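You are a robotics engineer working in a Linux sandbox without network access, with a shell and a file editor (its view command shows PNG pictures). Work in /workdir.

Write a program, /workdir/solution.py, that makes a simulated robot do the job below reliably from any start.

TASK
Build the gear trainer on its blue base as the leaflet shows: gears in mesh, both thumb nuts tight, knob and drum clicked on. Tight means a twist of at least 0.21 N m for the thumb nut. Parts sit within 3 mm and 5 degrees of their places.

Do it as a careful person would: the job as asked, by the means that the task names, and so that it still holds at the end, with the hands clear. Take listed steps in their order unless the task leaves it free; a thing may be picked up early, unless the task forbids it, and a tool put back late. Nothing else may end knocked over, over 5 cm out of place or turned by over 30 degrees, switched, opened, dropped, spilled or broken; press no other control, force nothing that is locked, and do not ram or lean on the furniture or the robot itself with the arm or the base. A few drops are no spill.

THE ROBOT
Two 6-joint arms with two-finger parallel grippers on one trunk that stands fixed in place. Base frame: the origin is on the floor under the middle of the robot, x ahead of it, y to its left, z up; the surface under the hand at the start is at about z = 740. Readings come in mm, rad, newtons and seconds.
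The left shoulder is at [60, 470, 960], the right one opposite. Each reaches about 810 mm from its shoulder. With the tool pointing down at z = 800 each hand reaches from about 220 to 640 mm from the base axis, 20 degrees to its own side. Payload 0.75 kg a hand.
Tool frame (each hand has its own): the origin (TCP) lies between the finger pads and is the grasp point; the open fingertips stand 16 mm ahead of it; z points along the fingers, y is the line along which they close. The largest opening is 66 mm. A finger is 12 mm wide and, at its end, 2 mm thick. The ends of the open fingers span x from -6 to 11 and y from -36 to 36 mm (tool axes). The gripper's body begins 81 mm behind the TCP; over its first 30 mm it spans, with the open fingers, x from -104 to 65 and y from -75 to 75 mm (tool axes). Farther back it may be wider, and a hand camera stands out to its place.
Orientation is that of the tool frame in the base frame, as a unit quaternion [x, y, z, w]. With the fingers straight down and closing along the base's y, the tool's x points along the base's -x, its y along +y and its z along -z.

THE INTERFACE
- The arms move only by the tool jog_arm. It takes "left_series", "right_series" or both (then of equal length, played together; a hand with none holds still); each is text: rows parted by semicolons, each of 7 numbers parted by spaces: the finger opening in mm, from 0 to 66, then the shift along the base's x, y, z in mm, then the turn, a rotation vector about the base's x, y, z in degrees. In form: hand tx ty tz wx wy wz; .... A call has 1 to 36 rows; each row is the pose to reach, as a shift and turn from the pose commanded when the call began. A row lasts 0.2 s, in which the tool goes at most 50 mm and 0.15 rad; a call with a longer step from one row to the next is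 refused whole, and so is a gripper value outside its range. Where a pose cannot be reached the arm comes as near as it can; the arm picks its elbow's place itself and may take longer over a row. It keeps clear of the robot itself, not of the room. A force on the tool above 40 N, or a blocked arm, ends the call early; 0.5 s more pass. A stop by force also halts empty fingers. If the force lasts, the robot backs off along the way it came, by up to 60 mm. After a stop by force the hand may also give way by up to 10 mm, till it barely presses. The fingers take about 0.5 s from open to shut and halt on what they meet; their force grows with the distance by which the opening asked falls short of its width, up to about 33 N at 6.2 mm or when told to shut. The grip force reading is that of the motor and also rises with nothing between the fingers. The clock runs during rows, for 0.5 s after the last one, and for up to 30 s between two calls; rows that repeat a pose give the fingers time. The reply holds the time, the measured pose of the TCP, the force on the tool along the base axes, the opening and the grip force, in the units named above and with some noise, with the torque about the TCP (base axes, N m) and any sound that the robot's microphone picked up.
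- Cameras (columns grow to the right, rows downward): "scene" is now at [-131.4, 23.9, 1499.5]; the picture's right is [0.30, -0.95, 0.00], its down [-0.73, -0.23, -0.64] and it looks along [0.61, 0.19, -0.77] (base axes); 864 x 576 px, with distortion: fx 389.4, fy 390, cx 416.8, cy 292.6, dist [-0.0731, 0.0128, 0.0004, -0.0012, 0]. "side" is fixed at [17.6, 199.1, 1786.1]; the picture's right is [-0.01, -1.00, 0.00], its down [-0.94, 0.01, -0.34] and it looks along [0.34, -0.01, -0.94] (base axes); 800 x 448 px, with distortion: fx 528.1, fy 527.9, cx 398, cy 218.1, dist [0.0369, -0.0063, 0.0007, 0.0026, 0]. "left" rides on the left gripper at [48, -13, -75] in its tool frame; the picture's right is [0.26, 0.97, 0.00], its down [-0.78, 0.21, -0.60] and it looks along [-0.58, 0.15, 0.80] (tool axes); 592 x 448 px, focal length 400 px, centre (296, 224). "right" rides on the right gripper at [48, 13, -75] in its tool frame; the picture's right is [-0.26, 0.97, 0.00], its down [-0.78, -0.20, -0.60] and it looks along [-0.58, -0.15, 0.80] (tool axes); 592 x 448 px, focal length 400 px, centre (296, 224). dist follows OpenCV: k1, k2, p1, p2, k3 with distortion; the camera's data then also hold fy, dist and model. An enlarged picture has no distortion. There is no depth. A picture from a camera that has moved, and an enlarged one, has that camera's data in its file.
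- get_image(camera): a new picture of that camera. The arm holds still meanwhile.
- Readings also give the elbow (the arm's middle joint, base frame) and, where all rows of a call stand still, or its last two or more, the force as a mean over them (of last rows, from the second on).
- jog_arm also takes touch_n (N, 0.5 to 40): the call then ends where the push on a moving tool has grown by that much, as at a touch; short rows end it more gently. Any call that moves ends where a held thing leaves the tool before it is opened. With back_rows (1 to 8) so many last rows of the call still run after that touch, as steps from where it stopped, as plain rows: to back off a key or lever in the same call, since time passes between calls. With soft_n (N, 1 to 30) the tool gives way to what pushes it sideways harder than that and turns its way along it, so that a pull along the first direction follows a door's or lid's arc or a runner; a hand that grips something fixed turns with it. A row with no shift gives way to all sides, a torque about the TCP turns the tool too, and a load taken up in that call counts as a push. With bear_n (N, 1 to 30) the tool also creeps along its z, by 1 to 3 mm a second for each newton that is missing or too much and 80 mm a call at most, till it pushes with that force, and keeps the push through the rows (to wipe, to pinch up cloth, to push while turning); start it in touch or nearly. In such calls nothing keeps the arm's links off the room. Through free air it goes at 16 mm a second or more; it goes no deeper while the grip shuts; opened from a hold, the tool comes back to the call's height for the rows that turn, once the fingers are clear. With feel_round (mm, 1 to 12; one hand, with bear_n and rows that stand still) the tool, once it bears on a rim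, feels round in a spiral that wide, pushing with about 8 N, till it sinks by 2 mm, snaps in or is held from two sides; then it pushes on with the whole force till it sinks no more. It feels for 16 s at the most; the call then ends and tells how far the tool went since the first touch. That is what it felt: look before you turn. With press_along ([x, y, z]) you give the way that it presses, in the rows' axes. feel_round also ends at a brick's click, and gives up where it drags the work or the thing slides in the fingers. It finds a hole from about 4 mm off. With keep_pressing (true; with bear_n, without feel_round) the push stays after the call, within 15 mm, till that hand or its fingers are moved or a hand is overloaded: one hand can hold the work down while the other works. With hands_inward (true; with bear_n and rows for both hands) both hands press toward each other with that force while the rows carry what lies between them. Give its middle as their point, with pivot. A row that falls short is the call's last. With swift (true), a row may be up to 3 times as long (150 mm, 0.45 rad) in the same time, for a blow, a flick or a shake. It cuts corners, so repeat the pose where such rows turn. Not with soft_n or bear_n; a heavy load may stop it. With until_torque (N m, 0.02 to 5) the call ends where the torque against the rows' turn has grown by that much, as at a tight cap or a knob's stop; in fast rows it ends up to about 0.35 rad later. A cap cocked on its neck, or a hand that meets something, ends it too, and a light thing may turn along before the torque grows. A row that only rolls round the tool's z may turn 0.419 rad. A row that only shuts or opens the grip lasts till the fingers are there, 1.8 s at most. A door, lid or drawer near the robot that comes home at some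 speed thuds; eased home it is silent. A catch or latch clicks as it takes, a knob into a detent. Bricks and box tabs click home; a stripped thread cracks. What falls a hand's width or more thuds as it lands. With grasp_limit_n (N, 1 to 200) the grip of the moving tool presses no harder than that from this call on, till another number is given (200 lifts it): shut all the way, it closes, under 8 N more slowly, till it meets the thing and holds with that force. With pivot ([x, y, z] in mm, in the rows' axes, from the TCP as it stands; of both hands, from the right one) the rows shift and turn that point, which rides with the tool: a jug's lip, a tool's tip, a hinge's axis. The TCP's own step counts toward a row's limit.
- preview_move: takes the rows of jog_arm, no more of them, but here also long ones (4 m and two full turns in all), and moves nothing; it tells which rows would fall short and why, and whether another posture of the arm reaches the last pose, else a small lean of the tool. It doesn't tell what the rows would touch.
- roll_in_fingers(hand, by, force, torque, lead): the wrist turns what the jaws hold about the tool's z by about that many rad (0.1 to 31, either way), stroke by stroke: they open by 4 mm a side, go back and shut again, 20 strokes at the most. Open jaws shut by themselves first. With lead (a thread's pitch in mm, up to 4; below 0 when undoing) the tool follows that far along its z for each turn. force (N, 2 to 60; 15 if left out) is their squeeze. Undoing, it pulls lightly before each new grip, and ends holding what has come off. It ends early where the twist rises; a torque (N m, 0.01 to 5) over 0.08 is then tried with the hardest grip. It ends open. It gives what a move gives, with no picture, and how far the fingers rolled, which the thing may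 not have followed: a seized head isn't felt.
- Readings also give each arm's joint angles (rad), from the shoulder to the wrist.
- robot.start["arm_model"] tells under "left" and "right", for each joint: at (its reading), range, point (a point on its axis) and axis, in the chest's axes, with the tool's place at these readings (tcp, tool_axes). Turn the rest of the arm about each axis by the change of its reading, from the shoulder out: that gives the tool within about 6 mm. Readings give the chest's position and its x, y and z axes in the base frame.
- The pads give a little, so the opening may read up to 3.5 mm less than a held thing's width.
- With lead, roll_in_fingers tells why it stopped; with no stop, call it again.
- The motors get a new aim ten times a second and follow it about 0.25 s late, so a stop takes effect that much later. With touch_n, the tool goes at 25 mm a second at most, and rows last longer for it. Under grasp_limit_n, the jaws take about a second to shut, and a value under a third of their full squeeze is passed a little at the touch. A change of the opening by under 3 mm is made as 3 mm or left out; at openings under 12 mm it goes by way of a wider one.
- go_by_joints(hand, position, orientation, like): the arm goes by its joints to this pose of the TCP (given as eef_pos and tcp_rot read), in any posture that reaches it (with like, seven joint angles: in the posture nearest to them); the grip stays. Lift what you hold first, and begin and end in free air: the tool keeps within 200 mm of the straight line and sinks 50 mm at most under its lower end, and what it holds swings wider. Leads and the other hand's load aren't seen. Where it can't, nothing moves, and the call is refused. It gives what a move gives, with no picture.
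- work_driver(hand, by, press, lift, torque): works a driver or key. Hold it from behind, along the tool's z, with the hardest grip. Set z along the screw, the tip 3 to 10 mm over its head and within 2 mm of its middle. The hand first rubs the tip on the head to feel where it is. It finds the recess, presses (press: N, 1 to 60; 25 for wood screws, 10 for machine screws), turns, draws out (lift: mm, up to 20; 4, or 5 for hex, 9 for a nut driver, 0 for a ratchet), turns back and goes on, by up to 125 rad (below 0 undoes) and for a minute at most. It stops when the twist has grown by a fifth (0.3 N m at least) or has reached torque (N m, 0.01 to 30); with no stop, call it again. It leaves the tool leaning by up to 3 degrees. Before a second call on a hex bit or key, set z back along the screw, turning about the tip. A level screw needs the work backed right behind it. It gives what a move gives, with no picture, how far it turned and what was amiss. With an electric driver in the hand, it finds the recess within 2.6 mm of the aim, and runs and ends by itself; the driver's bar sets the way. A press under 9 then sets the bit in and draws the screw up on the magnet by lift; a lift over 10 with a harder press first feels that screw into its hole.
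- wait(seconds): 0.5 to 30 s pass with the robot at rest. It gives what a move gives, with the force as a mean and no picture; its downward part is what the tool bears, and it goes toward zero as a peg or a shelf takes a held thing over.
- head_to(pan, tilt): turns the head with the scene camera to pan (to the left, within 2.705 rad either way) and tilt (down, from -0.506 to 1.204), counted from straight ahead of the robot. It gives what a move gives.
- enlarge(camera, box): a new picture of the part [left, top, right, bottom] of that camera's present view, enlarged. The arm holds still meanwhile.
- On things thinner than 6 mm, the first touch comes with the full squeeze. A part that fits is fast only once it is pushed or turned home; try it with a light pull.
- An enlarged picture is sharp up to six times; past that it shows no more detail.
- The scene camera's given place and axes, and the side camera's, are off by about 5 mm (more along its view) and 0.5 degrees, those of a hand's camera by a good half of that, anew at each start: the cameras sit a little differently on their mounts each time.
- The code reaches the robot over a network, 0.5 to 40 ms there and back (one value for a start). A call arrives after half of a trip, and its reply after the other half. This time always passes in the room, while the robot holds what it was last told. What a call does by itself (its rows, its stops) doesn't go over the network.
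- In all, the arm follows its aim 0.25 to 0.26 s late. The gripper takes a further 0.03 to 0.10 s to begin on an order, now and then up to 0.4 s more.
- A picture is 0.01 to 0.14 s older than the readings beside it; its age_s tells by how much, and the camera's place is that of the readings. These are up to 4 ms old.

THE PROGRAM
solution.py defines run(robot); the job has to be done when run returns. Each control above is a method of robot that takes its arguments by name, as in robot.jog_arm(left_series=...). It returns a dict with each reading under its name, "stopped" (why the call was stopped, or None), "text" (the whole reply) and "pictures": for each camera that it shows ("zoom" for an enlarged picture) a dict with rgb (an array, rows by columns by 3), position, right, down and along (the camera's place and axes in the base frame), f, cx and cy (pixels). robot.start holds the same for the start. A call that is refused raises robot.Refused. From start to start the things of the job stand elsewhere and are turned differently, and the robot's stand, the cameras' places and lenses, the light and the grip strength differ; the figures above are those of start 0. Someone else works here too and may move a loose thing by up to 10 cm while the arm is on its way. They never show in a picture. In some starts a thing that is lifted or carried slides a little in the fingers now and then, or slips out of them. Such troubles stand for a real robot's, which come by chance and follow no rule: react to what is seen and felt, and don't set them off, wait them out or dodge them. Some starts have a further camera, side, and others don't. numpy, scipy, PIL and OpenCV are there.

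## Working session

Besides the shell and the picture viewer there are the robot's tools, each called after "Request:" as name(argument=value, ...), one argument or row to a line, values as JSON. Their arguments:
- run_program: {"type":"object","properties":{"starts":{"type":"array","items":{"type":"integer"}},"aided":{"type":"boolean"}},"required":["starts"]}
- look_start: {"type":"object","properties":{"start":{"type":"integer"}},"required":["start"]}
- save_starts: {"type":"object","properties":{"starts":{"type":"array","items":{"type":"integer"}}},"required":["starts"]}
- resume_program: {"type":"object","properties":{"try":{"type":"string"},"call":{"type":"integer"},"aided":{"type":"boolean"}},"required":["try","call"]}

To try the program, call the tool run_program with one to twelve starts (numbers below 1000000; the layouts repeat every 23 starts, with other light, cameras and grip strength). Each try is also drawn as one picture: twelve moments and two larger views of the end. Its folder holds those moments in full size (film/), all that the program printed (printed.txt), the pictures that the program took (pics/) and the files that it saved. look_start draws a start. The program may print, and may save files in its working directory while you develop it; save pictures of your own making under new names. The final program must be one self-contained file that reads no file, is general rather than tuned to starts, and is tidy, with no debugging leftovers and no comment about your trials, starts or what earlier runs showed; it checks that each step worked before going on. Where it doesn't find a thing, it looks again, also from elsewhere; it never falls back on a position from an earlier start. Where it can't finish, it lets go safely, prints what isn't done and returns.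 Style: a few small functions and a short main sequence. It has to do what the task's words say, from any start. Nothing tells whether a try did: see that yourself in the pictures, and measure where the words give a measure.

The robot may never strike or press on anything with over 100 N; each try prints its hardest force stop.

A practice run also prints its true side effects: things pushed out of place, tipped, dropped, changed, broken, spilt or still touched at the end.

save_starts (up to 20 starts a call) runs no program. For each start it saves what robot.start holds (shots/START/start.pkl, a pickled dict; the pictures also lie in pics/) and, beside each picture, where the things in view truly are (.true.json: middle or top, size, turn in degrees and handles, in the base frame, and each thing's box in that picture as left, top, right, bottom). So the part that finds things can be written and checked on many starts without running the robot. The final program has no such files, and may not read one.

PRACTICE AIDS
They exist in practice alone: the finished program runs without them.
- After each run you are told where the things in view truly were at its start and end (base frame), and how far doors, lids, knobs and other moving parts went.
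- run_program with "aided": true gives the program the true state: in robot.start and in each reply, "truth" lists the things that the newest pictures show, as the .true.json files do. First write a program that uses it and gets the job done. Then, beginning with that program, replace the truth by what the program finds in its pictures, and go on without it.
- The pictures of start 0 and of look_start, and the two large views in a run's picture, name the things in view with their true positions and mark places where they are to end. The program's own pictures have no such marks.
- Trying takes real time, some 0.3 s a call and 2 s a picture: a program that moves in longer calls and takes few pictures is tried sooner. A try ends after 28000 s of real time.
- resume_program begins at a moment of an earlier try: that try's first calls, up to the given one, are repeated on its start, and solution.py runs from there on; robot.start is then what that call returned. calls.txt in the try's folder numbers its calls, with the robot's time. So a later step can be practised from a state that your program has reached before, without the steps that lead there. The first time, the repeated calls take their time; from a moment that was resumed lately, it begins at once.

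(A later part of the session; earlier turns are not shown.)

```bash
cd /workdir && wc -l src/*.py && cat src/a_geometry.py src/b_shapes.py src/b_things.py
```

```text
   80 src/a_geometry.py
  121 src/b_shapes.py
   76 src/b_things.py
  242 src/c_vision.py
  203 src/d_bench.py
  255 src/e_arm.py
  201 src/f_plan.py
  265 src/g_skills.py
  259 src/h_job.py
 1702 total
"""Builds the gear trainer with two soft arms, guided by model-based vision.

Lengths are in mm. Poses are 4 x 4 matrices in the robot's base frame. A part's own frame has its
origin in the middle of its underside, and z points up when the part is the right way up.
"""
from contextlib import suppress
from dataclasses import dataclass, replace
from functools import cache
from itertools import product

import cv2
import numpy as np
from numpy import radians as rad
from numpy.linalg import inv, norm
from scipy.linalg import block_diag
from scipy.spatial import ConvexHull
from scipy.spatial.transform import Rotation

# ---------------------------------------------------------------- geometry

X, Y, Z = np.eye(3)
HANDS = ("left", "right")
SIDE = {"left": -1, "right": 1}
TABLE = 740.0


def turn(vector):
    return cv2.Rodrigues(np.asarray(vector, float))[0]


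def turn_of(rotation):
    return Rotation.from_matrix(rotation[:3, :3]).as_rotvec()


def pose(rotation=None, place=(0, 0, 0)):
    result = np.eye(4)
    result[:3, 3] = place
    if rotation is not None:
        result[:3, :3] = rotation
    return result


def shift(x, y, z):
    return pose(place=(x, y, z))


def spin(axis, degrees):
    return pose(turn(axis * rad(degrees)))


def apply(frame, points):
    return np.asarray(points, float) @ frame[:3, :3].T + frame[:3, 3]


def unit(vectors):
    return vectors / np.maximum(norm(vectors, axis=-1, keepdims=True), 1e-9)


def angle(a, b):
    return np.degrees(np.arctan2(norm(np.cross(a, b)), np.dot(a, b)))


def turn_between(a, b):
    return turn(unit(np.cross(a, b)) * rad(angle(a, b)))


def nudged(frame, step, about):
    """The frame turned by step[3:] about a point and shifted by step[:3]."""
    rotation = turn(step[3:])
    return pose(rotation, about + step[:3] - rotation @ about) @ frame


def step_between(old, new, about):
    change = new @ inv(old)
    return np.r_[apply(change, about) - about, turn_of(change)]


def circle(count, phase=0.0):
    a = np.arange(count) * 2 * np.pi / count + phase
    return np.c_[np.cos(a), np.sin(a), np.zeros(count)]


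# ---------------------------------------------------------------- shapes

class Shape:
    """A kind of rigid thing as the cameras see it: edges, round rods, convex solids and colour spots."""

    def __init__(self, name, colour=None, count=1, tilts=(0,), period=0, holds=()):
        self.name, self.colour, self.count = name, colour, count
        self.tilts = tilts                    # in which it can lie, in degrees from upright
        self.period = period                  # the turn after which it looks the same; 0 if it is round
        self.holds = holds                    # where to pinch it: y, z, reach of the fingertips past z, width
        self.edges = np.zeros((0, 4, 3))      # point, tangent, normals of the two faces
        self.bevels = np.zeros(0)             # by how much each edge is chamfered
        self.rods = []                        # foot, radius, height
        self.solids, self.pieces = [], []     # face planes, and corners, of each convex piece
        self.corners = np.zeros((0, 3))
        self.deck = None                      # height of a flat top that parts can fall on
        self.spots = np.zeros((0, 2, 3))      # points that have its colour, and their normals

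    @property
    def heart(self):
        return (self.spots[:, 0] if len(self.spots) else self.corners).mean(0)

    @property
    def points(self):
        return np.r_[self.corners, self.spots[:, 0]]

    def add_edges(self, points, tangent, one, other, bevel=0.0):
        self.edges = np.concatenate([self.edges, np.stack(np.broadcast_arrays(points, tangent, one, other), 1)])
        self.bevels = np.r_[self.bevels, [bevel] * len(points)]
        return self

    def line(self, a, b, one, other, gap=2.0):
        a, b = np.asarray(a, float), np.asarray(b, float)
        count = int(norm(b - a) / gap + 0.77) or 1
        along = (np.arange(count)[:, None] + 0.5) / count
        return self.add_edges(a + along * (b - a), unit(b - a), one, other)

    def outline(self, points, normal, gap=2.0):
        for a, b in zip(points, np.roll(points, -1, 0)):
            self.line(a, b, normal, normal, gap)
        return self

    def paint(self, points, normal):
        self.spots = np.concatenate([self.spots, np.stack(np.broadcast_arrays(points, normal), 1)])
        return self

    def solid(self, points):
        points = np.asarray(points, float)
        self.solids.append(np.unique(ConvexHull(points).equations.round(5), axis=0))
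        self.pieces.append(points)
        self.corners = np.concatenate(self.pieces)
        return self

    def drum(self, radius, low, high, at=(0, 0, 0)):
        ring = circle(12) * radius + at
        return self.solid(np.r_[ring + low * Z, ring + high * Z])

    def box(self, low, high, gap=None):
        """A box; with a gap, its edges are sampled too, all but those of its underside."""
        corners = np.array(list(product(*zip(low, high))), float)
        middle = corners.mean(0)
        for a, b in product(corners, repeat=2) if gap else ():
            if np.count_nonzero(b - a) == 1 and (b - a).sum() > 0 and b[2] > low[2]:
                faces = np.diag(np.sign(a - middle))[a == b]
                self.line(a, b, *faces, gap)
        return self.solid(corners)

    def rings(self, profile, at=(0, 0, 0)):
        """The corner circles of a turned profile that runs anticlockwise in (radius, height, chamfer)."""
        profile = np.array(profile, float)
        normals = unit(np.diff(profile[:, :2], axis=0) @ [[0, -1], [1, 0]])
        for (radius, height, bevel), one, other in zip(profile[1:-1], normals, normals[1:]):
            out = circle(int(radius * 2.5 + 12.1))
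            if one[0] * other[1] < one[1] * other[0]:       # a hollow corner shows with its wall
                one = other = max(one, other, key=lambda n: abs(n[0]))
            self.add_edges(out * radius + height * Z + at, np.cross(Z, out),
                           out * one[0] + one[1] * Z, out * other[0] + other[1] * Z, bevel)
        return self

    def turned(self, profile, at=(0, 0, 0), painted=True):
        for (r0, z0, _), (r1, z1, _) in zip(profile, profile[1:]):
            if r0 == r1 and z1 > z0:
                self.rods.append((np.add(at, z0 * Z), r0, z1 - z0))
                self.drum(r0, z0, z1, at)
                for height in np.linspace(z0, z1, int((z1 - z0) / 6) + 3)[1:-1] if painted else ():
                    self.paint(circle(10) * r0 + height * Z + at, circle(10))
            elif z0 == z1 and abs(r0 - r1) > 3 and painted:
                self.paint(circle(20) * (r0 + r1) / 2 + z0 * Z + at, Z * np.sign(r0 - r1))
        return self.rings(profile, at)

    def hole(self, at, radius, bevel):
        return self.rings([(radius + 9, 0, 0), (radius, 0, bevel), (radius, -9, 0)], at)

    def gear(self, teeth, low, high):
        pitch = 1.5 * teeth
        tooth = np.array([(-4.2, -2.3), (0, -2.3), (2.45, -1), (2.45, 1), (0, 2.3), (-4.2, 2.3)]) + (pitch, 0)
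        rim = np.concatenate([out * tooth[:, :1] + np.cross(Z, out) * tooth[:, 1:] for out in circle(teeth)])
        for height, normal in ((low, -Z), (high, Z)):
            self.outline(rim + height * Z, normal, 4.0)
            self.paint(circle(teeth) * (pitch - 5) + height * Z, normal)
        self.paint(circle(teeth) * (pitch + 2) + (low + high) / 2 * Z, circle(teeth))
        return self.drum(pitch + 2, low, high)


@dataclass(eq=False)
class Thing:
    shape: Shape
    frame: np.ndarray
    loose: bool = False

    @property
    def heart(self):
        return apply(self.frame, self.shape.heart)

    @property
    def tilt(self):
        return angle(self.frame[:3, 2], Z)


# ---------------------------------------------------------------- the kit

PITCH, STUD = 48.0, 104.0       # from the middle of the base to the outer shafts and to the studs
PLATE = 18.0                    # the height of the base


def bolted_block(shape, x, y, z):
    shape.deck = z
    shape.box((-x, -y, 0), (x, y, z), 3.0).box((-12, y, 0), (12, y + 22, 5), 3.0)
    return shape.box((-12, -y - 22, 0), (12, -y, 5), 3.0)


def base_shape():
    shape = bolted_block(Shape("base", "blue"), 45, 125, PLATE)
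    for y in (-PITCH, 0, PITCH):
        mark = np.array([(-4.15, -9.15, 0), (4.15, -9.15, 0), (4.15, 9.15, 0), (-4.15, 9.15, 0)])
        shape.hole((0, y, PLATE), 9.15, 0).outline(mark + (-37.8, y, PLATE), Z, 1.0)
    for y in (-STUD, STUD):
        shape.turned([(4, PLATE, 0), (4, 85.3, 0.9), (0, 85.3, 0)], (0, y, 0), painted=False)
    return shape.paint(list(product((-22, 22), range(-120, 121, 20), [PLATE])), Z)


def rack_shape():
    shape = bolted_block(Shape("rack"), 70, 60, 22)
    for x, y in RACK_HOLES:
        shape.hole((x, y, 22), 6.5, 0)
    return shape


def leaflet_shape():
    face = np.array([(0, -211, 1), (0, 211, 1), (152, 211, 262), (152, -211, 262)], float)
    return Shape("leaflet").outline(face, unit(Z - 1.7 * X), 4.0).solid(np.r_[face, face[:2] + 304 * X])


def bridge_shape():
    holds = [(y, 5, 3, 36) for y in (0, -24, 24, -76, 76)]
    shape = Shape("bridge", "grey", period=180, holds=holds).box((-18, -120, 0), (18, 120, 10), 3.0)
    for y, radius in ((-STUD, 4.45), (-PITCH, 9.3), (0, 9.3), (PITCH, 9.3), (STUD, 4.45)):
        shape.hole((0, y, 10), radius, 0.65)
    return shape.paint(list(product((-13, 13), range(-110, 111, 20), [10])), Z)


def shaft_shape(name, colour, length, tilts, period):
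    holds = [(0, length - 11, 8, 12)] + [(0, 42, 7, 20)] * (colour == "red")
    profile = [(0, 0, 0), (6, 0, 1.1), (6, 16, 0), (10, 16, 0.8), (10, 50.4, 0.8), (6, 50.4, 0), (6, length, 1.1),
               (0, length, 0)]
    return Shape(name, colour, 1, tilts, period, holds).turned(profile, painted=False)


def flanged_shape(name, colour, count, bore, step, flange, height, bevel, tilts):
    profile = [(bore, 5, 0), (bore, 0, 1.1), (9, 0, 0.85), (9, step, 0), (flange, step, bevel), (flange, height, bevel),
               (bore, height, 1.1), (bore, height - 5, 0)]
    holds = [(0, (step + height) / 2, 2.7 if step > 5 else 5.5, 2 * flange)]
    return Shape(name, colour, count, tilts, 0, holds).turned(profile)


def cap_shape(name, colour, radius):
    profile = [(6, 5, 0), (6, 0, 1), (radius, 0, 0.65), (radius, 14, 0.4), (radius - 0.4, 14, 0),
               (radius - 0.4, 16.3, 0.7), (0, 16.3, 0)]
    return Shape(name, colour, 1, (0, 180, 90), 0, [(0, 9, 5.5, 2 * radius)]).turned(profile)


RACK_HOLES = ((45, 0), (-45, 38), (-45, -38))
BASE, RACK, LEAFLET, BRIDGE = base_shape(), rack_shape(), leaflet_shape(), bridge_shape()
BUSH = flanged_shape("bush", "brass", 6, 6.2, 9, 13, 17, 0.75, (0, 180, 66, 90))
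NUT = flanged_shape("thumb nut", "grey", 2, 4.5, 5, 13.5, 14, 0.3, (0, 180, 90))
WHITE = shaft_shape("white gear", "grey", 72, (0, 36, 126), 90).gear(20, 19, 28.6).gear(12, 34, 43.8)
RED = shaft_shape("red gear", "red", 85, (0, 104, 76), 30).gear(12, 19, 28.6)
GREEN = shaft_shape("green gear", "green", 85, (0, 52, 124), 18).gear(20, 34, 43.8)
PILLAR = Shape("pillar", "black", 2, (0, 90), 0, [(0, 33, 8, 20)]).turned(
    [(4.4, 5, 0), (4.4, 0, 1.5), (10, 0, 0.45), (10, 43, 0.45), (4.4, 43, 1.5), (4.4, 38, 0)])
KNOB, DRUM = cap_shape("knob", "red", 20.7), cap_shape("drum", "green", 15.7)
GEARS = (WHITE, RED, GREEN)
PARTS = (BUSH, *GEARS, PILLAR, BRIDGE, NUT, KNOB, DRUM)
```

```bash
cd /workdir && cat src/c_vision.py src/d_bench.py
```

```text
# ---------------------------------------------------------------- seeing

def ramp(values, low, high):
    return np.clip((values - low) / (high - low), 0, 1)


class View:
    """A picture with its camera's pose, and the maps that shapes are matched against."""

    def __init__(self, picture, frame, table_colour=None):
        self.rgb, self.frame, self.table_colour = picture["rgb"].astype(np.float32), frame, table_colour
        if table_colour is None:
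            some = self.rgb[::4, ::4].reshape(-1, 3)
            self.table_colour = np.median(some[some.sum(1) >= np.percentile(some.sum(1), 75)], axis=0) + 6
        self.f, self.centre = picture["f"], np.array([picture["cx"], picture["cy"]])
        self.size = np.array(self.rgb.shape[1::-1])
        self.tone = cv2.GaussianBlur(np.sqrt(self.rgb + 8) * 16, (0, 0), 0.7)
        self.maps = {}

    @property
    def eye(self):
        return self.frame[:3, 3]

    def pixels(self, points):
        seen = (points - self.eye) @ self.frame[:3, :3]
        return seen[..., :2] / np.maximum(seen[..., 2:], 1) * self.f + self.centre

    def at_height(self, pixels, height):
        flat = (np.asarray(pixels, float) - self.centre) / self.f
        rays = np.concatenate([flat, np.ones_like(flat[..., :1])], -1) @ self.frame[:3, :3].T
        return self.eye + rays * (height - self.eye[2]) / np.minimum(rays[..., 2:], -0.01)

    def inside(self, pixels, border=3):
        return ((pixels > border) & (pixels < self.size - 1 - border)).all(-1)

    def scale(self, point):
        """Pixels to the millimetre at a point."""
        return self.f / max((point - self.eye) @ self.frame[:3, 2], 20)

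    def directions(self, blur):
        """Edge directions as doubled-angle vectors: of length 1 on an edge, 0 on a plain surface."""
        if blur not in self.maps:
            tone = cv2.GaussianBlur(self.tone, (0, 0), max(blur * 0.6, 0.5))
            gx, gy = (cv2.Sobel(tone, -1, *order) / 8 for order in ((1, 0), (0, 1)))
            xx, yy, xy = (gx * gx).sum(2), (gy * gy).sum(2), (gx * gy).sum(2)
            doubled = np.dstack([xx - yy, 2 * xy]) / (xx + yy + 9 / max(blur, 1))[..., None]
            self.maps[blur] = cv2.GaussianBlur(doubled, (0, 0), max(blur * 0.6, 0.3))
        return self.maps[blur]

    def colour(self, name):
        """How much each pixel has the named colour, judged against the colour of the table."""
        if name not in self.maps:
            tint = np.log((cv2.GaussianBlur(self.rgb, (0, 0), 1.2) + 6) / np.float32(self.table_colour))
            r, g, b = tint.transpose(2, 0, 1)
            bare = np.float32((abs(b - r) < 0.09) & (abs(r - g) < 0.06) & (abs(r) < 0.4))
            cool = b - r - cv2.blur(bare * (b - r), (151, 151)) / (cv2.blur(bare, (151, 151)) + 0.02)
            self.maps.update({
                "blue": ramp(b - r, 0.45, 0.65) * ramp(b - g, 0.1, 0.2),
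                "brass": ramp(g - b, 0.15, 0.35) * ramp(r - g, -0.1, 0) * ramp(r - g, 0.45, 0.3),
                "red": ramp(r - g, 0.35, 0.6),
                "green": ramp(g - r, 0.25, 0.5) * ramp(g - b, 0, 0.12),
                "black": ramp(np.maximum(r, b), -0.75, -1.05) * ramp(g, -0.75, -1.05),
                "grey": ramp(cool, 0.025, 0.08) * ramp(cool, 0.55, 0.4) * ramp(r, -1.1, -0.75),
            })
        return self.maps[name]


def camera_frame(picture):
    axes = Rotation.from_matrix(np.c_[picture["right"], picture["down"], picture["along"]])
    return pose(axes.as_matrix(), picture["position"])


def sample(image, pixels):
    pixels = np.asarray(pixels, np.float32)
    grid = pixels.reshape(len(pixels), -1, 2)
    values = cv2.remap(image, grid[..., 0], grid[..., 1], cv2.INTER_LINEAR, borderMode=cv2.BORDER_REPLICATE)
    return values.reshape(pixels.shape[:-1] + image.shape[2:])


def pierce(planes, starts, rays):
    """Where rays enter and leave a convex solid, in ray lengths. They miss it if they leave first."""
    slope = rays @ planes[:, :3].T
    meets = -(planes[:, 3] + starts @ planes[:, :3].T) / np.where(abs(slope) < 1e-9, 1e-9, slope)
    return np.where(slope <= -1e-9, meets, 0).max(-1), np.where(slope > -1e-9, meets, np.inf).min(-1)


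def hidden(eye, points, things, margin=0.0):
    """Which of the points the things hide from the eye."""
    result = np.zeros(len(points), bool)
    for thing in things:
        back = inv(thing.frame)
        start = apply(back, eye)
        rays = apply(back, points) - start
        for planes in thing.shape.solids:
            enters, leaves = pierce(planes - (0, 0, 0, margin), start, rays)
            result |= (enters < leaves) & (enters < 1 - (2.5 + margin) / norm(rays, axis=1))
    return result


def showing(view, thing, samples, blockers):
    """Those of a thing's samples (each begins with a point in the thing's frame) that a view shows."""
    samples = samples[view.inside(view.pixels(apply(thing.frame, samples[:, 0])))]
    points = apply(thing.frame, samples[:, 0])
    return samples[~(hidden(view.eye, points, [thing]) | hidden(view.eye, points, blockers, 0.7))]


def outline_of(shape, eye):
    """The points and tangents of a shape's edges and sides, and whether they face the eye."""
    points, tangents, one, other = shape.edges.transpose(1, 0, 2)
    facing = np.einsum("nij,nj->ni", shape.edges[:, 2:], unit(eye - points))
    upper = (facing[:, 0] > facing[:, 1]) == (facing.sum(1) > 0)        # which side of a chamfer is the outline
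    share = np.where(facing.min(1) > 0, abs(one[:, 2]), upper)[:, None]
    pieces = [np.stack([points - shape.bevels[:, None] * (share * one + (1 - share) * other), tangents], 1)]
    shown = [facing.max(1) > 0.08]
    for (foot, radius, height), sign in product(shape.rods, (-1, 1)):
        towards = (eye - foot) * (1, 1, 0)
        cos = radius / max(norm(towards), radius)
        out = unit(towards) * cos + sign * np.cross(Z, unit(towards)) * np.sqrt(1 - cos * cos)
        count = int(height * min(norm(towards) / norm(eye - foot), 0.67) + 0.1)         # few if seen end on
        heights = np.linspace(1.3, height - 1.3, count)[:, None] * Z
        pieces.append(np.stack(np.broadcast_arrays(foot + out * radius + heights, Z), 1))
        shown.append(np.full(len(heights), cos < 0.8))
    return np.concatenate(pieces), np.concatenate(shown)


def contour(view, thing, blockers):
    """The points and tangents of the edges that a thing shows, in its own frame."""
    edges, shown = outline_of(thing.shape, apply(inv(thing.frame), view.eye))
    return showing(view, thing, edges[shown], blockers)


def colour_pixels(view, thing, blockers):
    """The pixels at which a thing should show its colour."""
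    spots, eye = thing.shape.spots, apply(inv(thing.frame), view.eye)
    spots = spots[(spots[:, 1] * unit(eye - spots[:, 0])).sum(1) > 0.25]
    return view.pixels(apply(thing.frame, showing(view, thing, spots, blockers)[:, 0]))


def project_edges(view, edges, frame):
    """Each edge sample's point, its pixel and the edge's normal in the picture."""
    points = apply(frame, edges[:, 0])
    pixels = view.pixels(points)
    along = unit(view.pixels(apply(frame, edges[:, 0] + 0.1 * edges[:, 1])) - pixels)
    return points, pixels, along @ [[0, 1], [-1, 0]]


def nearest_edges(view, pixels, normals, reach):
    """How far along each normal the picture's best edge lies, and how clear that edge is."""
    offsets = np.arange(-int(2 * reach) - 3, int(2 * reach) + 4)
    lines = pixels[:, None] + offsets[:, None] * normals[:, None]
    along = normals[:, None] @ [[0, 1], [-1, 0]]
    one, middle, other = (sample(view.tone, lines + k * along) for k in (-1, 0, 1))
    mean = (one + middle + other) / 3
    slope = norm(mean[:, 2:] - mean[:, :-2], axis=2) / 2
    aslant = norm(other - one, axis=2)[:, 2:-2] / 2
    before, here, after = slope[:, :-2], slope[:, 1:-1], slope[:, 2:]
    peaks = (here > before) & (here >= after) & (here > 1.5 * aslant)
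    clear = peaks * here ** 2 / (here ** 2 + 16)
    places = offsets[2:-2] + np.clip((before - after) / np.minimum(2 * (before + after - 2 * here), -1e-6), -1, 1)
    best = (clear * here ** 0.3 * np.exp(-(places / reach) ** 2 / 2)).argmax(1)
    rows = np.arange(len(pixels))
    return places[rows, best], clear[rows, best]


def spread(sigmas, axes=np.eye(3)):
    """The covariance of a pose that is known to sigmas (mm and degrees) along the given axes."""
    both = np.kron(np.eye(2), axes[:3, :3])
    return both @ np.diag(np.r_[sigmas[:3], rad(sigmas[3:])] ** 2) @ both.T


@dataclass
class Match:
    thing: Thing
    score: float            # 1 if all edges are where the shape has them
    doubt: np.ndarray = None


def slide(view, thing, span, blockers=()):
    """Slides a thing's outline and colour over the picture, by up to span mm, to where they fit best."""
    edges, spots = contour(view, thing, blockers), colour_pixels(view, thing, blockers)
    if len(edges) < 12:
        return Match(thing, -1.0)
    edges = edges[np.linspace(0, len(edges) - 1, min(len(edges), 160)).astype(int)]
    points, pixels, normals = project_edges(view, edges, thing.frame)
    scale = view.scale(points.mean(0))
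    blur = 2 if span * scale < 30 else 3
    line = np.linspace(-span, span, 2 * int(np.ceil(span * scale / blur)) + 1)
    shifts = np.stack(np.meshgrid(line, line), -1).reshape(-1, 2)
    doubled = np.c_[normals[:, 0] ** 2 - normals[:, 1] ** 2, 2 * normals.prod(1)].astype(np.float32)
    scores = np.einsum("nsk,nk->s", sample(view.directions(blur), pixels[:, None] + shifts * scale), doubled)
    scores /= len(edges) + 10
    if len(spots) > 3:
        scores *= 0.3 + 0.7 * sample(view.colour(thing.shape.colour), spots[:, None] + shifts * scale).mean(0)
    frame = shift(*view.frame[:3, :2] @ shifts[scores.argmax()]) @ thing.frame
    return Match(replace(thing, frame=frame), scores.max())


def fit(views, thing, doubt, blockers=(), prior=None, reaches=(5, 3, 2, 1.5, 1.2)):
    """Refines a thing's pose by the edges in the views. doubt is the prior's covariance, about its heart."""
    prior = prior or thing
    about, spring = prior.heart, inv(doubt)
    for k, reach in enumerate(np.repeat(reaches, 2)):
        if k % 4 == 0:
            shown = [(view, edges) for view in views if len(edges := contour(view, thing, blockers)) > 8]
        if not shown:
            return Match(thing, 0.0, doubt)
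        slopes, errors, clears = [], [], []
        for view, edges in shown:
            points, pixels, normals = project_edges(view, edges, thing.frame)
            error, clear = nearest_edges(view, pixels, normals, reach)
            depth = (points - view.eye) @ view.frame[:3, 2:3]
            push = np.c_[normals * view.f, -((pixels - view.centre) * normals).sum(1)] @ view.frame[:3, :3].T / depth
            slopes.append(np.c_[push, np.cross(points - about, push)])
            errors.append(error)
            clears.append(clear)
        slope, error, clear = map(np.concatenate, (slopes, errors, clears))
        step, pull = np.zeros(6), spring @ step_between(thing.frame, prior.frame, about)
        for width in (reach, reach * 0.6, reach * 0.5):
            weighted = slope.T * clear / (1 + ((error - slope @ step) / width) ** 2) ** 2 / (4 * reach)
            step = np.linalg.solve(weighted @ slope + spring, weighted @ error + pull)
        thing = replace(thing, frame=nudged(thing.frame, step, about))
    score = np.sum(clear * np.exp(-((error - slope @ step) / 1.5) ** 2)) / (len(error) + 10)
    return Match(thing, score, inv(weighted @ slope + spring))


def with_colour(view, match, blockers):
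    """The match, with a lower score as far as the thing's colour is missing."""
    pixels = colour_pixels(view, match.thing, blockers)
    share = sample(view.colour(match.thing.shape.colour), pixels).mean() if len(pixels) > 3 else 0
    return replace(match, score=match.score * ramp(share, 0.1, 0.55))


def best(matches):
    return max(matches, key=lambda match: match.score)


def phases(thing):
    """A gear in each turn about its shaft that looks different; any other thing as it is."""
    turns = np.arange(0, thing.shape.period, 3) if thing.shape in GEARS else [0]
    return [replace(thing, frame=thing.frame @ spin(Z, degrees)) for degrees in turns]


# ---------------------------------------------------------------- the bench

class Failed(Exception):
    """A step didn't work."""


def top_at(things, points):
    """The height of the highest thing over each of the points, or of the table."""
    heights = np.full(points.shape[:-1], TABLE)
    for thing in things:
        back = inv(thing.frame)
        for planes in thing.shape.solids:
            enters, leaves = pierce(planes, apply(back, points * (1, 1, 0) + 2000 * Z), -back[:3, 2])
            heights = np.where(enters < leaves, np.maximum(heights, 2000 - enters), heights)
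    return heights


def lying(shape, tilt, heading, place):
    """A thing at rest on a level surface, with its heart over the given place on that surface."""
    frame = spin(Z, heading) @ spin(X, tilt)
    x, y, _ = apply(frame, shape.heart)
    return Thing(shape, shift(*place - np.array([x, y, apply(frame, shape.corners)[:, 2].min()])) @ frame, True)


def on_ray(view, thing, pixel):
    """The thing shifted level, so that its heart shows at the pixel."""
    return replace(thing, frame=shift(*view.at_height(pixel, thing.heart[2]) - thing.heart) @ thing.frame)


def settle(view, match, blockers, floor=None):
    """Makes a rough match exact: finds a gear's teeth, then fits the pose near to how it lies."""
    height = match.thing.heart[2] if floor is None else floor
    thing = on_ray(view, replace(match.thing, frame=shift(0, 0, height - match.thing.heart[2]) @ match.thing.frame),
                   view.pixels(match.thing.heart))
    level = thing.tilt < 1 or thing.tilt > 179
    doubt = spread([6, 6, 1, 1, 1, 8] if level else [6, 6, 3, 8, 8, 10])
    if thing.shape in GEARS:
        thing = fit([view], thing, doubt, blockers, reaches=(6, 4)).thing if not level else thing
        thing = best(slide(view, turned, 2.5, blockers) for turned in phases(thing)).thing
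    return fit([view], thing, doubt, blockers)


def overlaps(thing, others):
    """Whether a thing would stand inside one of the others."""
    points = apply(thing.frame, (thing.shape.spots[:, 0] + thing.shape.heart) / 2)
    return any(norm(thing.heart - other.heart) < 15 or any(
        (np.c_[apply(inv(other.frame), points), np.ones(len(points))] @ planes.T < -1).all(1).any()
        for planes in other.shape.solids) for other in others)


def disc(width):
    return cv2.getStructuringElement(cv2.MORPH_ELLIPSE, [int(width) | 1] * 2)


def outlines(mask):
    return cv2.findContours(mask, cv2.RETR_EXTERNAL, cv2.CHAIN_APPROX_NONE)[0]


def blobs(view, colour, known=()):
    """The middle, long axis and length (pixels) of each patch of a colour that isn't on a known thing."""
    scale = view.scale(view.at_height(view.size / 2, TABLE))
    mask = (view.colour(colour) > 0.4).astype(np.uint8)
    for thing in known:
        for piece in thing.shape.pieces:
            hull = cv2.convexHull(np.clip(view.pixels(apply(thing.frame, piece)), -9999, 9999).astype(np.int32))
            cv2.polylines(cv2.fillConvexPoly(mask, hull, 0), [hull], True, 0, int(2 * scale) + 1)
    mask = cv2.morphologyEx(cv2.morphologyEx(mask, cv2.MORPH_OPEN, disc(2.5 * scale)), cv2.MORPH_CLOSE, disc(3 * scale))
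    mask = cv2.drawContours(mask, outlines(mask), -1, 1, -1)
    for outline in outlines(cv2.morphologyEx(mask, cv2.MORPH_OPEN, disc((13 if colour == "grey" else 7) * scale))):
        middle, sides, degrees = cv2.minAreaRect(outline)
        degrees += 90 * (sides[1] > sides[0])
        yield np.array(middle), np.array([np.cos(rad(degrees)), np.sin(rad(degrees))]), max(sides)


def recognise(view, shape, blob, floor, blockers):
    """How well, and in which pose, a shape that rests at the floor's height explains a patch of colour."""
    pixel, axis, length = blob
    ends = view.at_height([pixel, pixel + axis], floor)
    across = np.degrees(np.arctan2(*(ends[1] - ends[0])[1::-1])) + 90
    length, size = length / view.scale(ends[0]), np.ptp(shape.spots[:, 0], axis=0).max()
    span = 35 if shape is BRIDGE else max(12, (length - size) / 2)
    found = Match(None, 0.0)
    for tilt in shape.tilts if 0.45 * size < length < size + 75 else ():
        headings = (across + np.arange(-6, 7, 2) if shape is BRIDGE else range(0, 360, 15) if tilt % 180
                    else range(0, 18, 6) if shape.period else [0])
        guesses = [on_ray(view, lying(shape, tilt, heading, floor * Z), pixel) for heading in headings]
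        rough = sorted((slide(view, guess, span, blockers) for guess in guesses), key=lambda match: -match.score)
        match = best(with_colour(view, settle(view, match, blockers, guesses[0].heart[2]), blockers)
                     for match in rough[:2])
        found = best([found, replace(match, score=match.score * (0.9 if tilt and shape not in GEARS else 1))])
        if found.score > 0.6 and tilt:
            break
    return found


class Bench:
    """What is known about the things on the table, in the frame that the scene camera gives."""

    def __init__(self, robot, arms):
        self.robot, self.arms, self.things = robot, arms, []
        self.ghosts = []            # things that a close look didn't bear out
        self.correction = np.eye(4)
        self.whole = self.table_colour = self.base = self.rack = None

    def find_fixtures(self):
        """Finds the base, turning the head if need be, and then the rack and the leaflet beside it."""
        for pan in (0.0, 0.5, -0.5, None):
            self.whole = self.robot.get_image(camera="scene")["pictures"]["scene"]
            self.table_colour = np.percentile(self.whole["rgb"][200:330, 330:530], 65, axis=(0, 1))
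            if self.find_base():
                break
            if pan is None:
                raise Failed("the blue base isn't to be seen")
            self.robot.head_to(pan=pan, tilt=0.85)
        self.rack = self.find_fixture(RACK, (46, 285), (60, 60, 20), 40)
        self.find_fixture(LEAFLET, (215, 30), (150, 330, 300), 110)

    def zoom(self, middle, half):
        """An enlarged scene picture that holds a box standing on the table."""
        corners = np.array(list(product((-1, 1), (-1, 1), (0, 1)))) * half + (*middle[:2], TABLE)
        view = View(self.whole, self.correction @ camera_frame(self.whole))
        flat = (view.pixels(corners) - view.centre) / view.f
        bend = self.whole.get("dist", [0])[0] * np.minimum((flat ** 2).sum(1, keepdims=True), 1.5)
        pixels = np.clip(flat * (1 + bend) * view.f + view.centre, 0, view.size).astype(int)
        picture = self.robot.enlarge(camera="scene", box=[*pixels.min(0).tolist(), *pixels.max(0).tolist()])
        picture = picture["pictures"]["zoom"]
        return View(picture, self.correction @ camera_frame(picture), self.table_colour)

    def bare_table(self, view):
        """The colour of the table round the base."""
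        points = apply(self.base.frame, [(x, y, 0) for x in range(-120, 121, 15) for y in range(-180, 181, 15)])
        points = points[view.inside(view.pixels(points)) & ~hidden(view.eye, points, self.things, 8)]
        return np.median(sample(view.rgb, view.pixels(points)[None])[0], axis=0) + 6

    def find_base(self):
        """Finds the base, and corrects the scene camera's pose by the base's size and levelness."""
        whole = View(self.whole, camera_frame(self.whole), self.table_colour)
        places = [whole.at_height(pixel, TABLE + PLATE) for pixel, _, length in blobs(whole, "blue") if length > 50]
        for place in sorted(places, key=lambda place: norm(place - (450, 0, TABLE)))[:4]:
            view = self.zoom(place, (70, 170, 90))
            rough = best(slide(view, lying(BASE, 0, heading, place - PLATE * Z), 25) for heading in range(-30, 31, 2))
            match = fit([view], rough.thing, spread([20, 20, 20, 0.5, 0.5, 5]), reaches=(8, 5, 3, 2, 1.5, 1.2))
            if match.score > 0.4:
                seen = match.thing.frame
                level = pose(turn_between(seen[:3, 2], Z) @ seen[:3, :3], view.at_height(view.pixels(seen[:3, 3]), TABLE))
                self.correction = level @ inv(seen)
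                self.base, view.frame = Thing(BASE, level), self.correction @ view.frame
                self.things.append(self.base)
                self.table_colour = self.bare_table(view)
                break
        return self.base

    def find_fixture(self, shape, near, half, span):
        place = apply(self.base.frame, (*near, 0))
        view = self.zoom(place + (half[0] - 60) * X, np.add(half, (40, 40, 0)))
        guesses = [Thing(shape, self.base.frame @ shift(*near, 0) @ spin(Z, heading)) for heading in range(-12, 13, 2)]
        rough = best(slide(view, guess, span, [self.base]) for guess in guesses)
        match = settle(view, rough, [self.base], guesses[0].heart[2])
        self.things.append(match.thing)
        return match.thing

    def loose(self, shape=None):
        return [thing for thing in self.things if thing.loose and shape in (None, thing.shape)]

    def missing(self, shape):
        return shape.count - sum(thing.shape is shape for thing in self.things)

    def survey(self):
        """Looks for the missing parts in the scene camera's pictures."""
        y = self.base.frame[1, 3]
        self.search([self.zoom((x, y + aside), (140, 165, 70)) for x in (340, 610) for aside in (-310, 0, 310)])

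    def search(self, views, blockers=()):
        """Adds the missing parts that the views show."""
        for sure, colour in product((True, False), ("brass", "red", "green", "black", "grey")):
            known = [thing for thing in self.things if thing.shape.deck is None or (thing.shape, colour) == (RACK, "grey")]
            wanted = any(shape.colour == colour and self.missing(shape) for shape in PARTS)
            patches = [(view, blob) for view in views if wanted for blob in blobs(view, colour, [*known, *blockers])]
            matches = []
            for view, blob in sorted(patches, key=lambda patch: abs(patch[1][0] / patch[0].size - 0.5).max()):
                matches += self.explain(view, blob, colour, [*self.things, *blockers])
                self.accept(matches, 0.55)
            self.accept(matches, 0.55 if sure else 0.3)

    def explain(self, view, blob, colour, blockers):
        """The matches of the missing parts with a patch of colour."""
        place = view.at_height(blob[0], TABLE)
        covers = [thing for thing in self.things if hidden(view.eye, place[None], [thing], 1)[0]]
        if (not 215 < place[0] < 800 or abs(place[1] - self.base.frame[1, 3]) > 500
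                or any(thing.shape.colour == colour for thing in covers)):
            return []
        floors = [TABLE] + [TABLE + thing.shape.deck for thing in covers if thing.shape.deck]
        return [recognise(view, shape, blob, floor, blockers) for floor in floors
                for shape in PARTS if shape.colour == colour and self.missing(shape)]

    def accept(self, matches, least):
        for match in sorted(matches, key=lambda match: -match.score):
            if (match.score > least and self.missing(match.thing.shape)
                    and not overlaps(match.thing, self.things + self.ghosts * int(least < 0.5))):
                self.things.append(match.thing)
                match.thing.score = match.score  #dev
```

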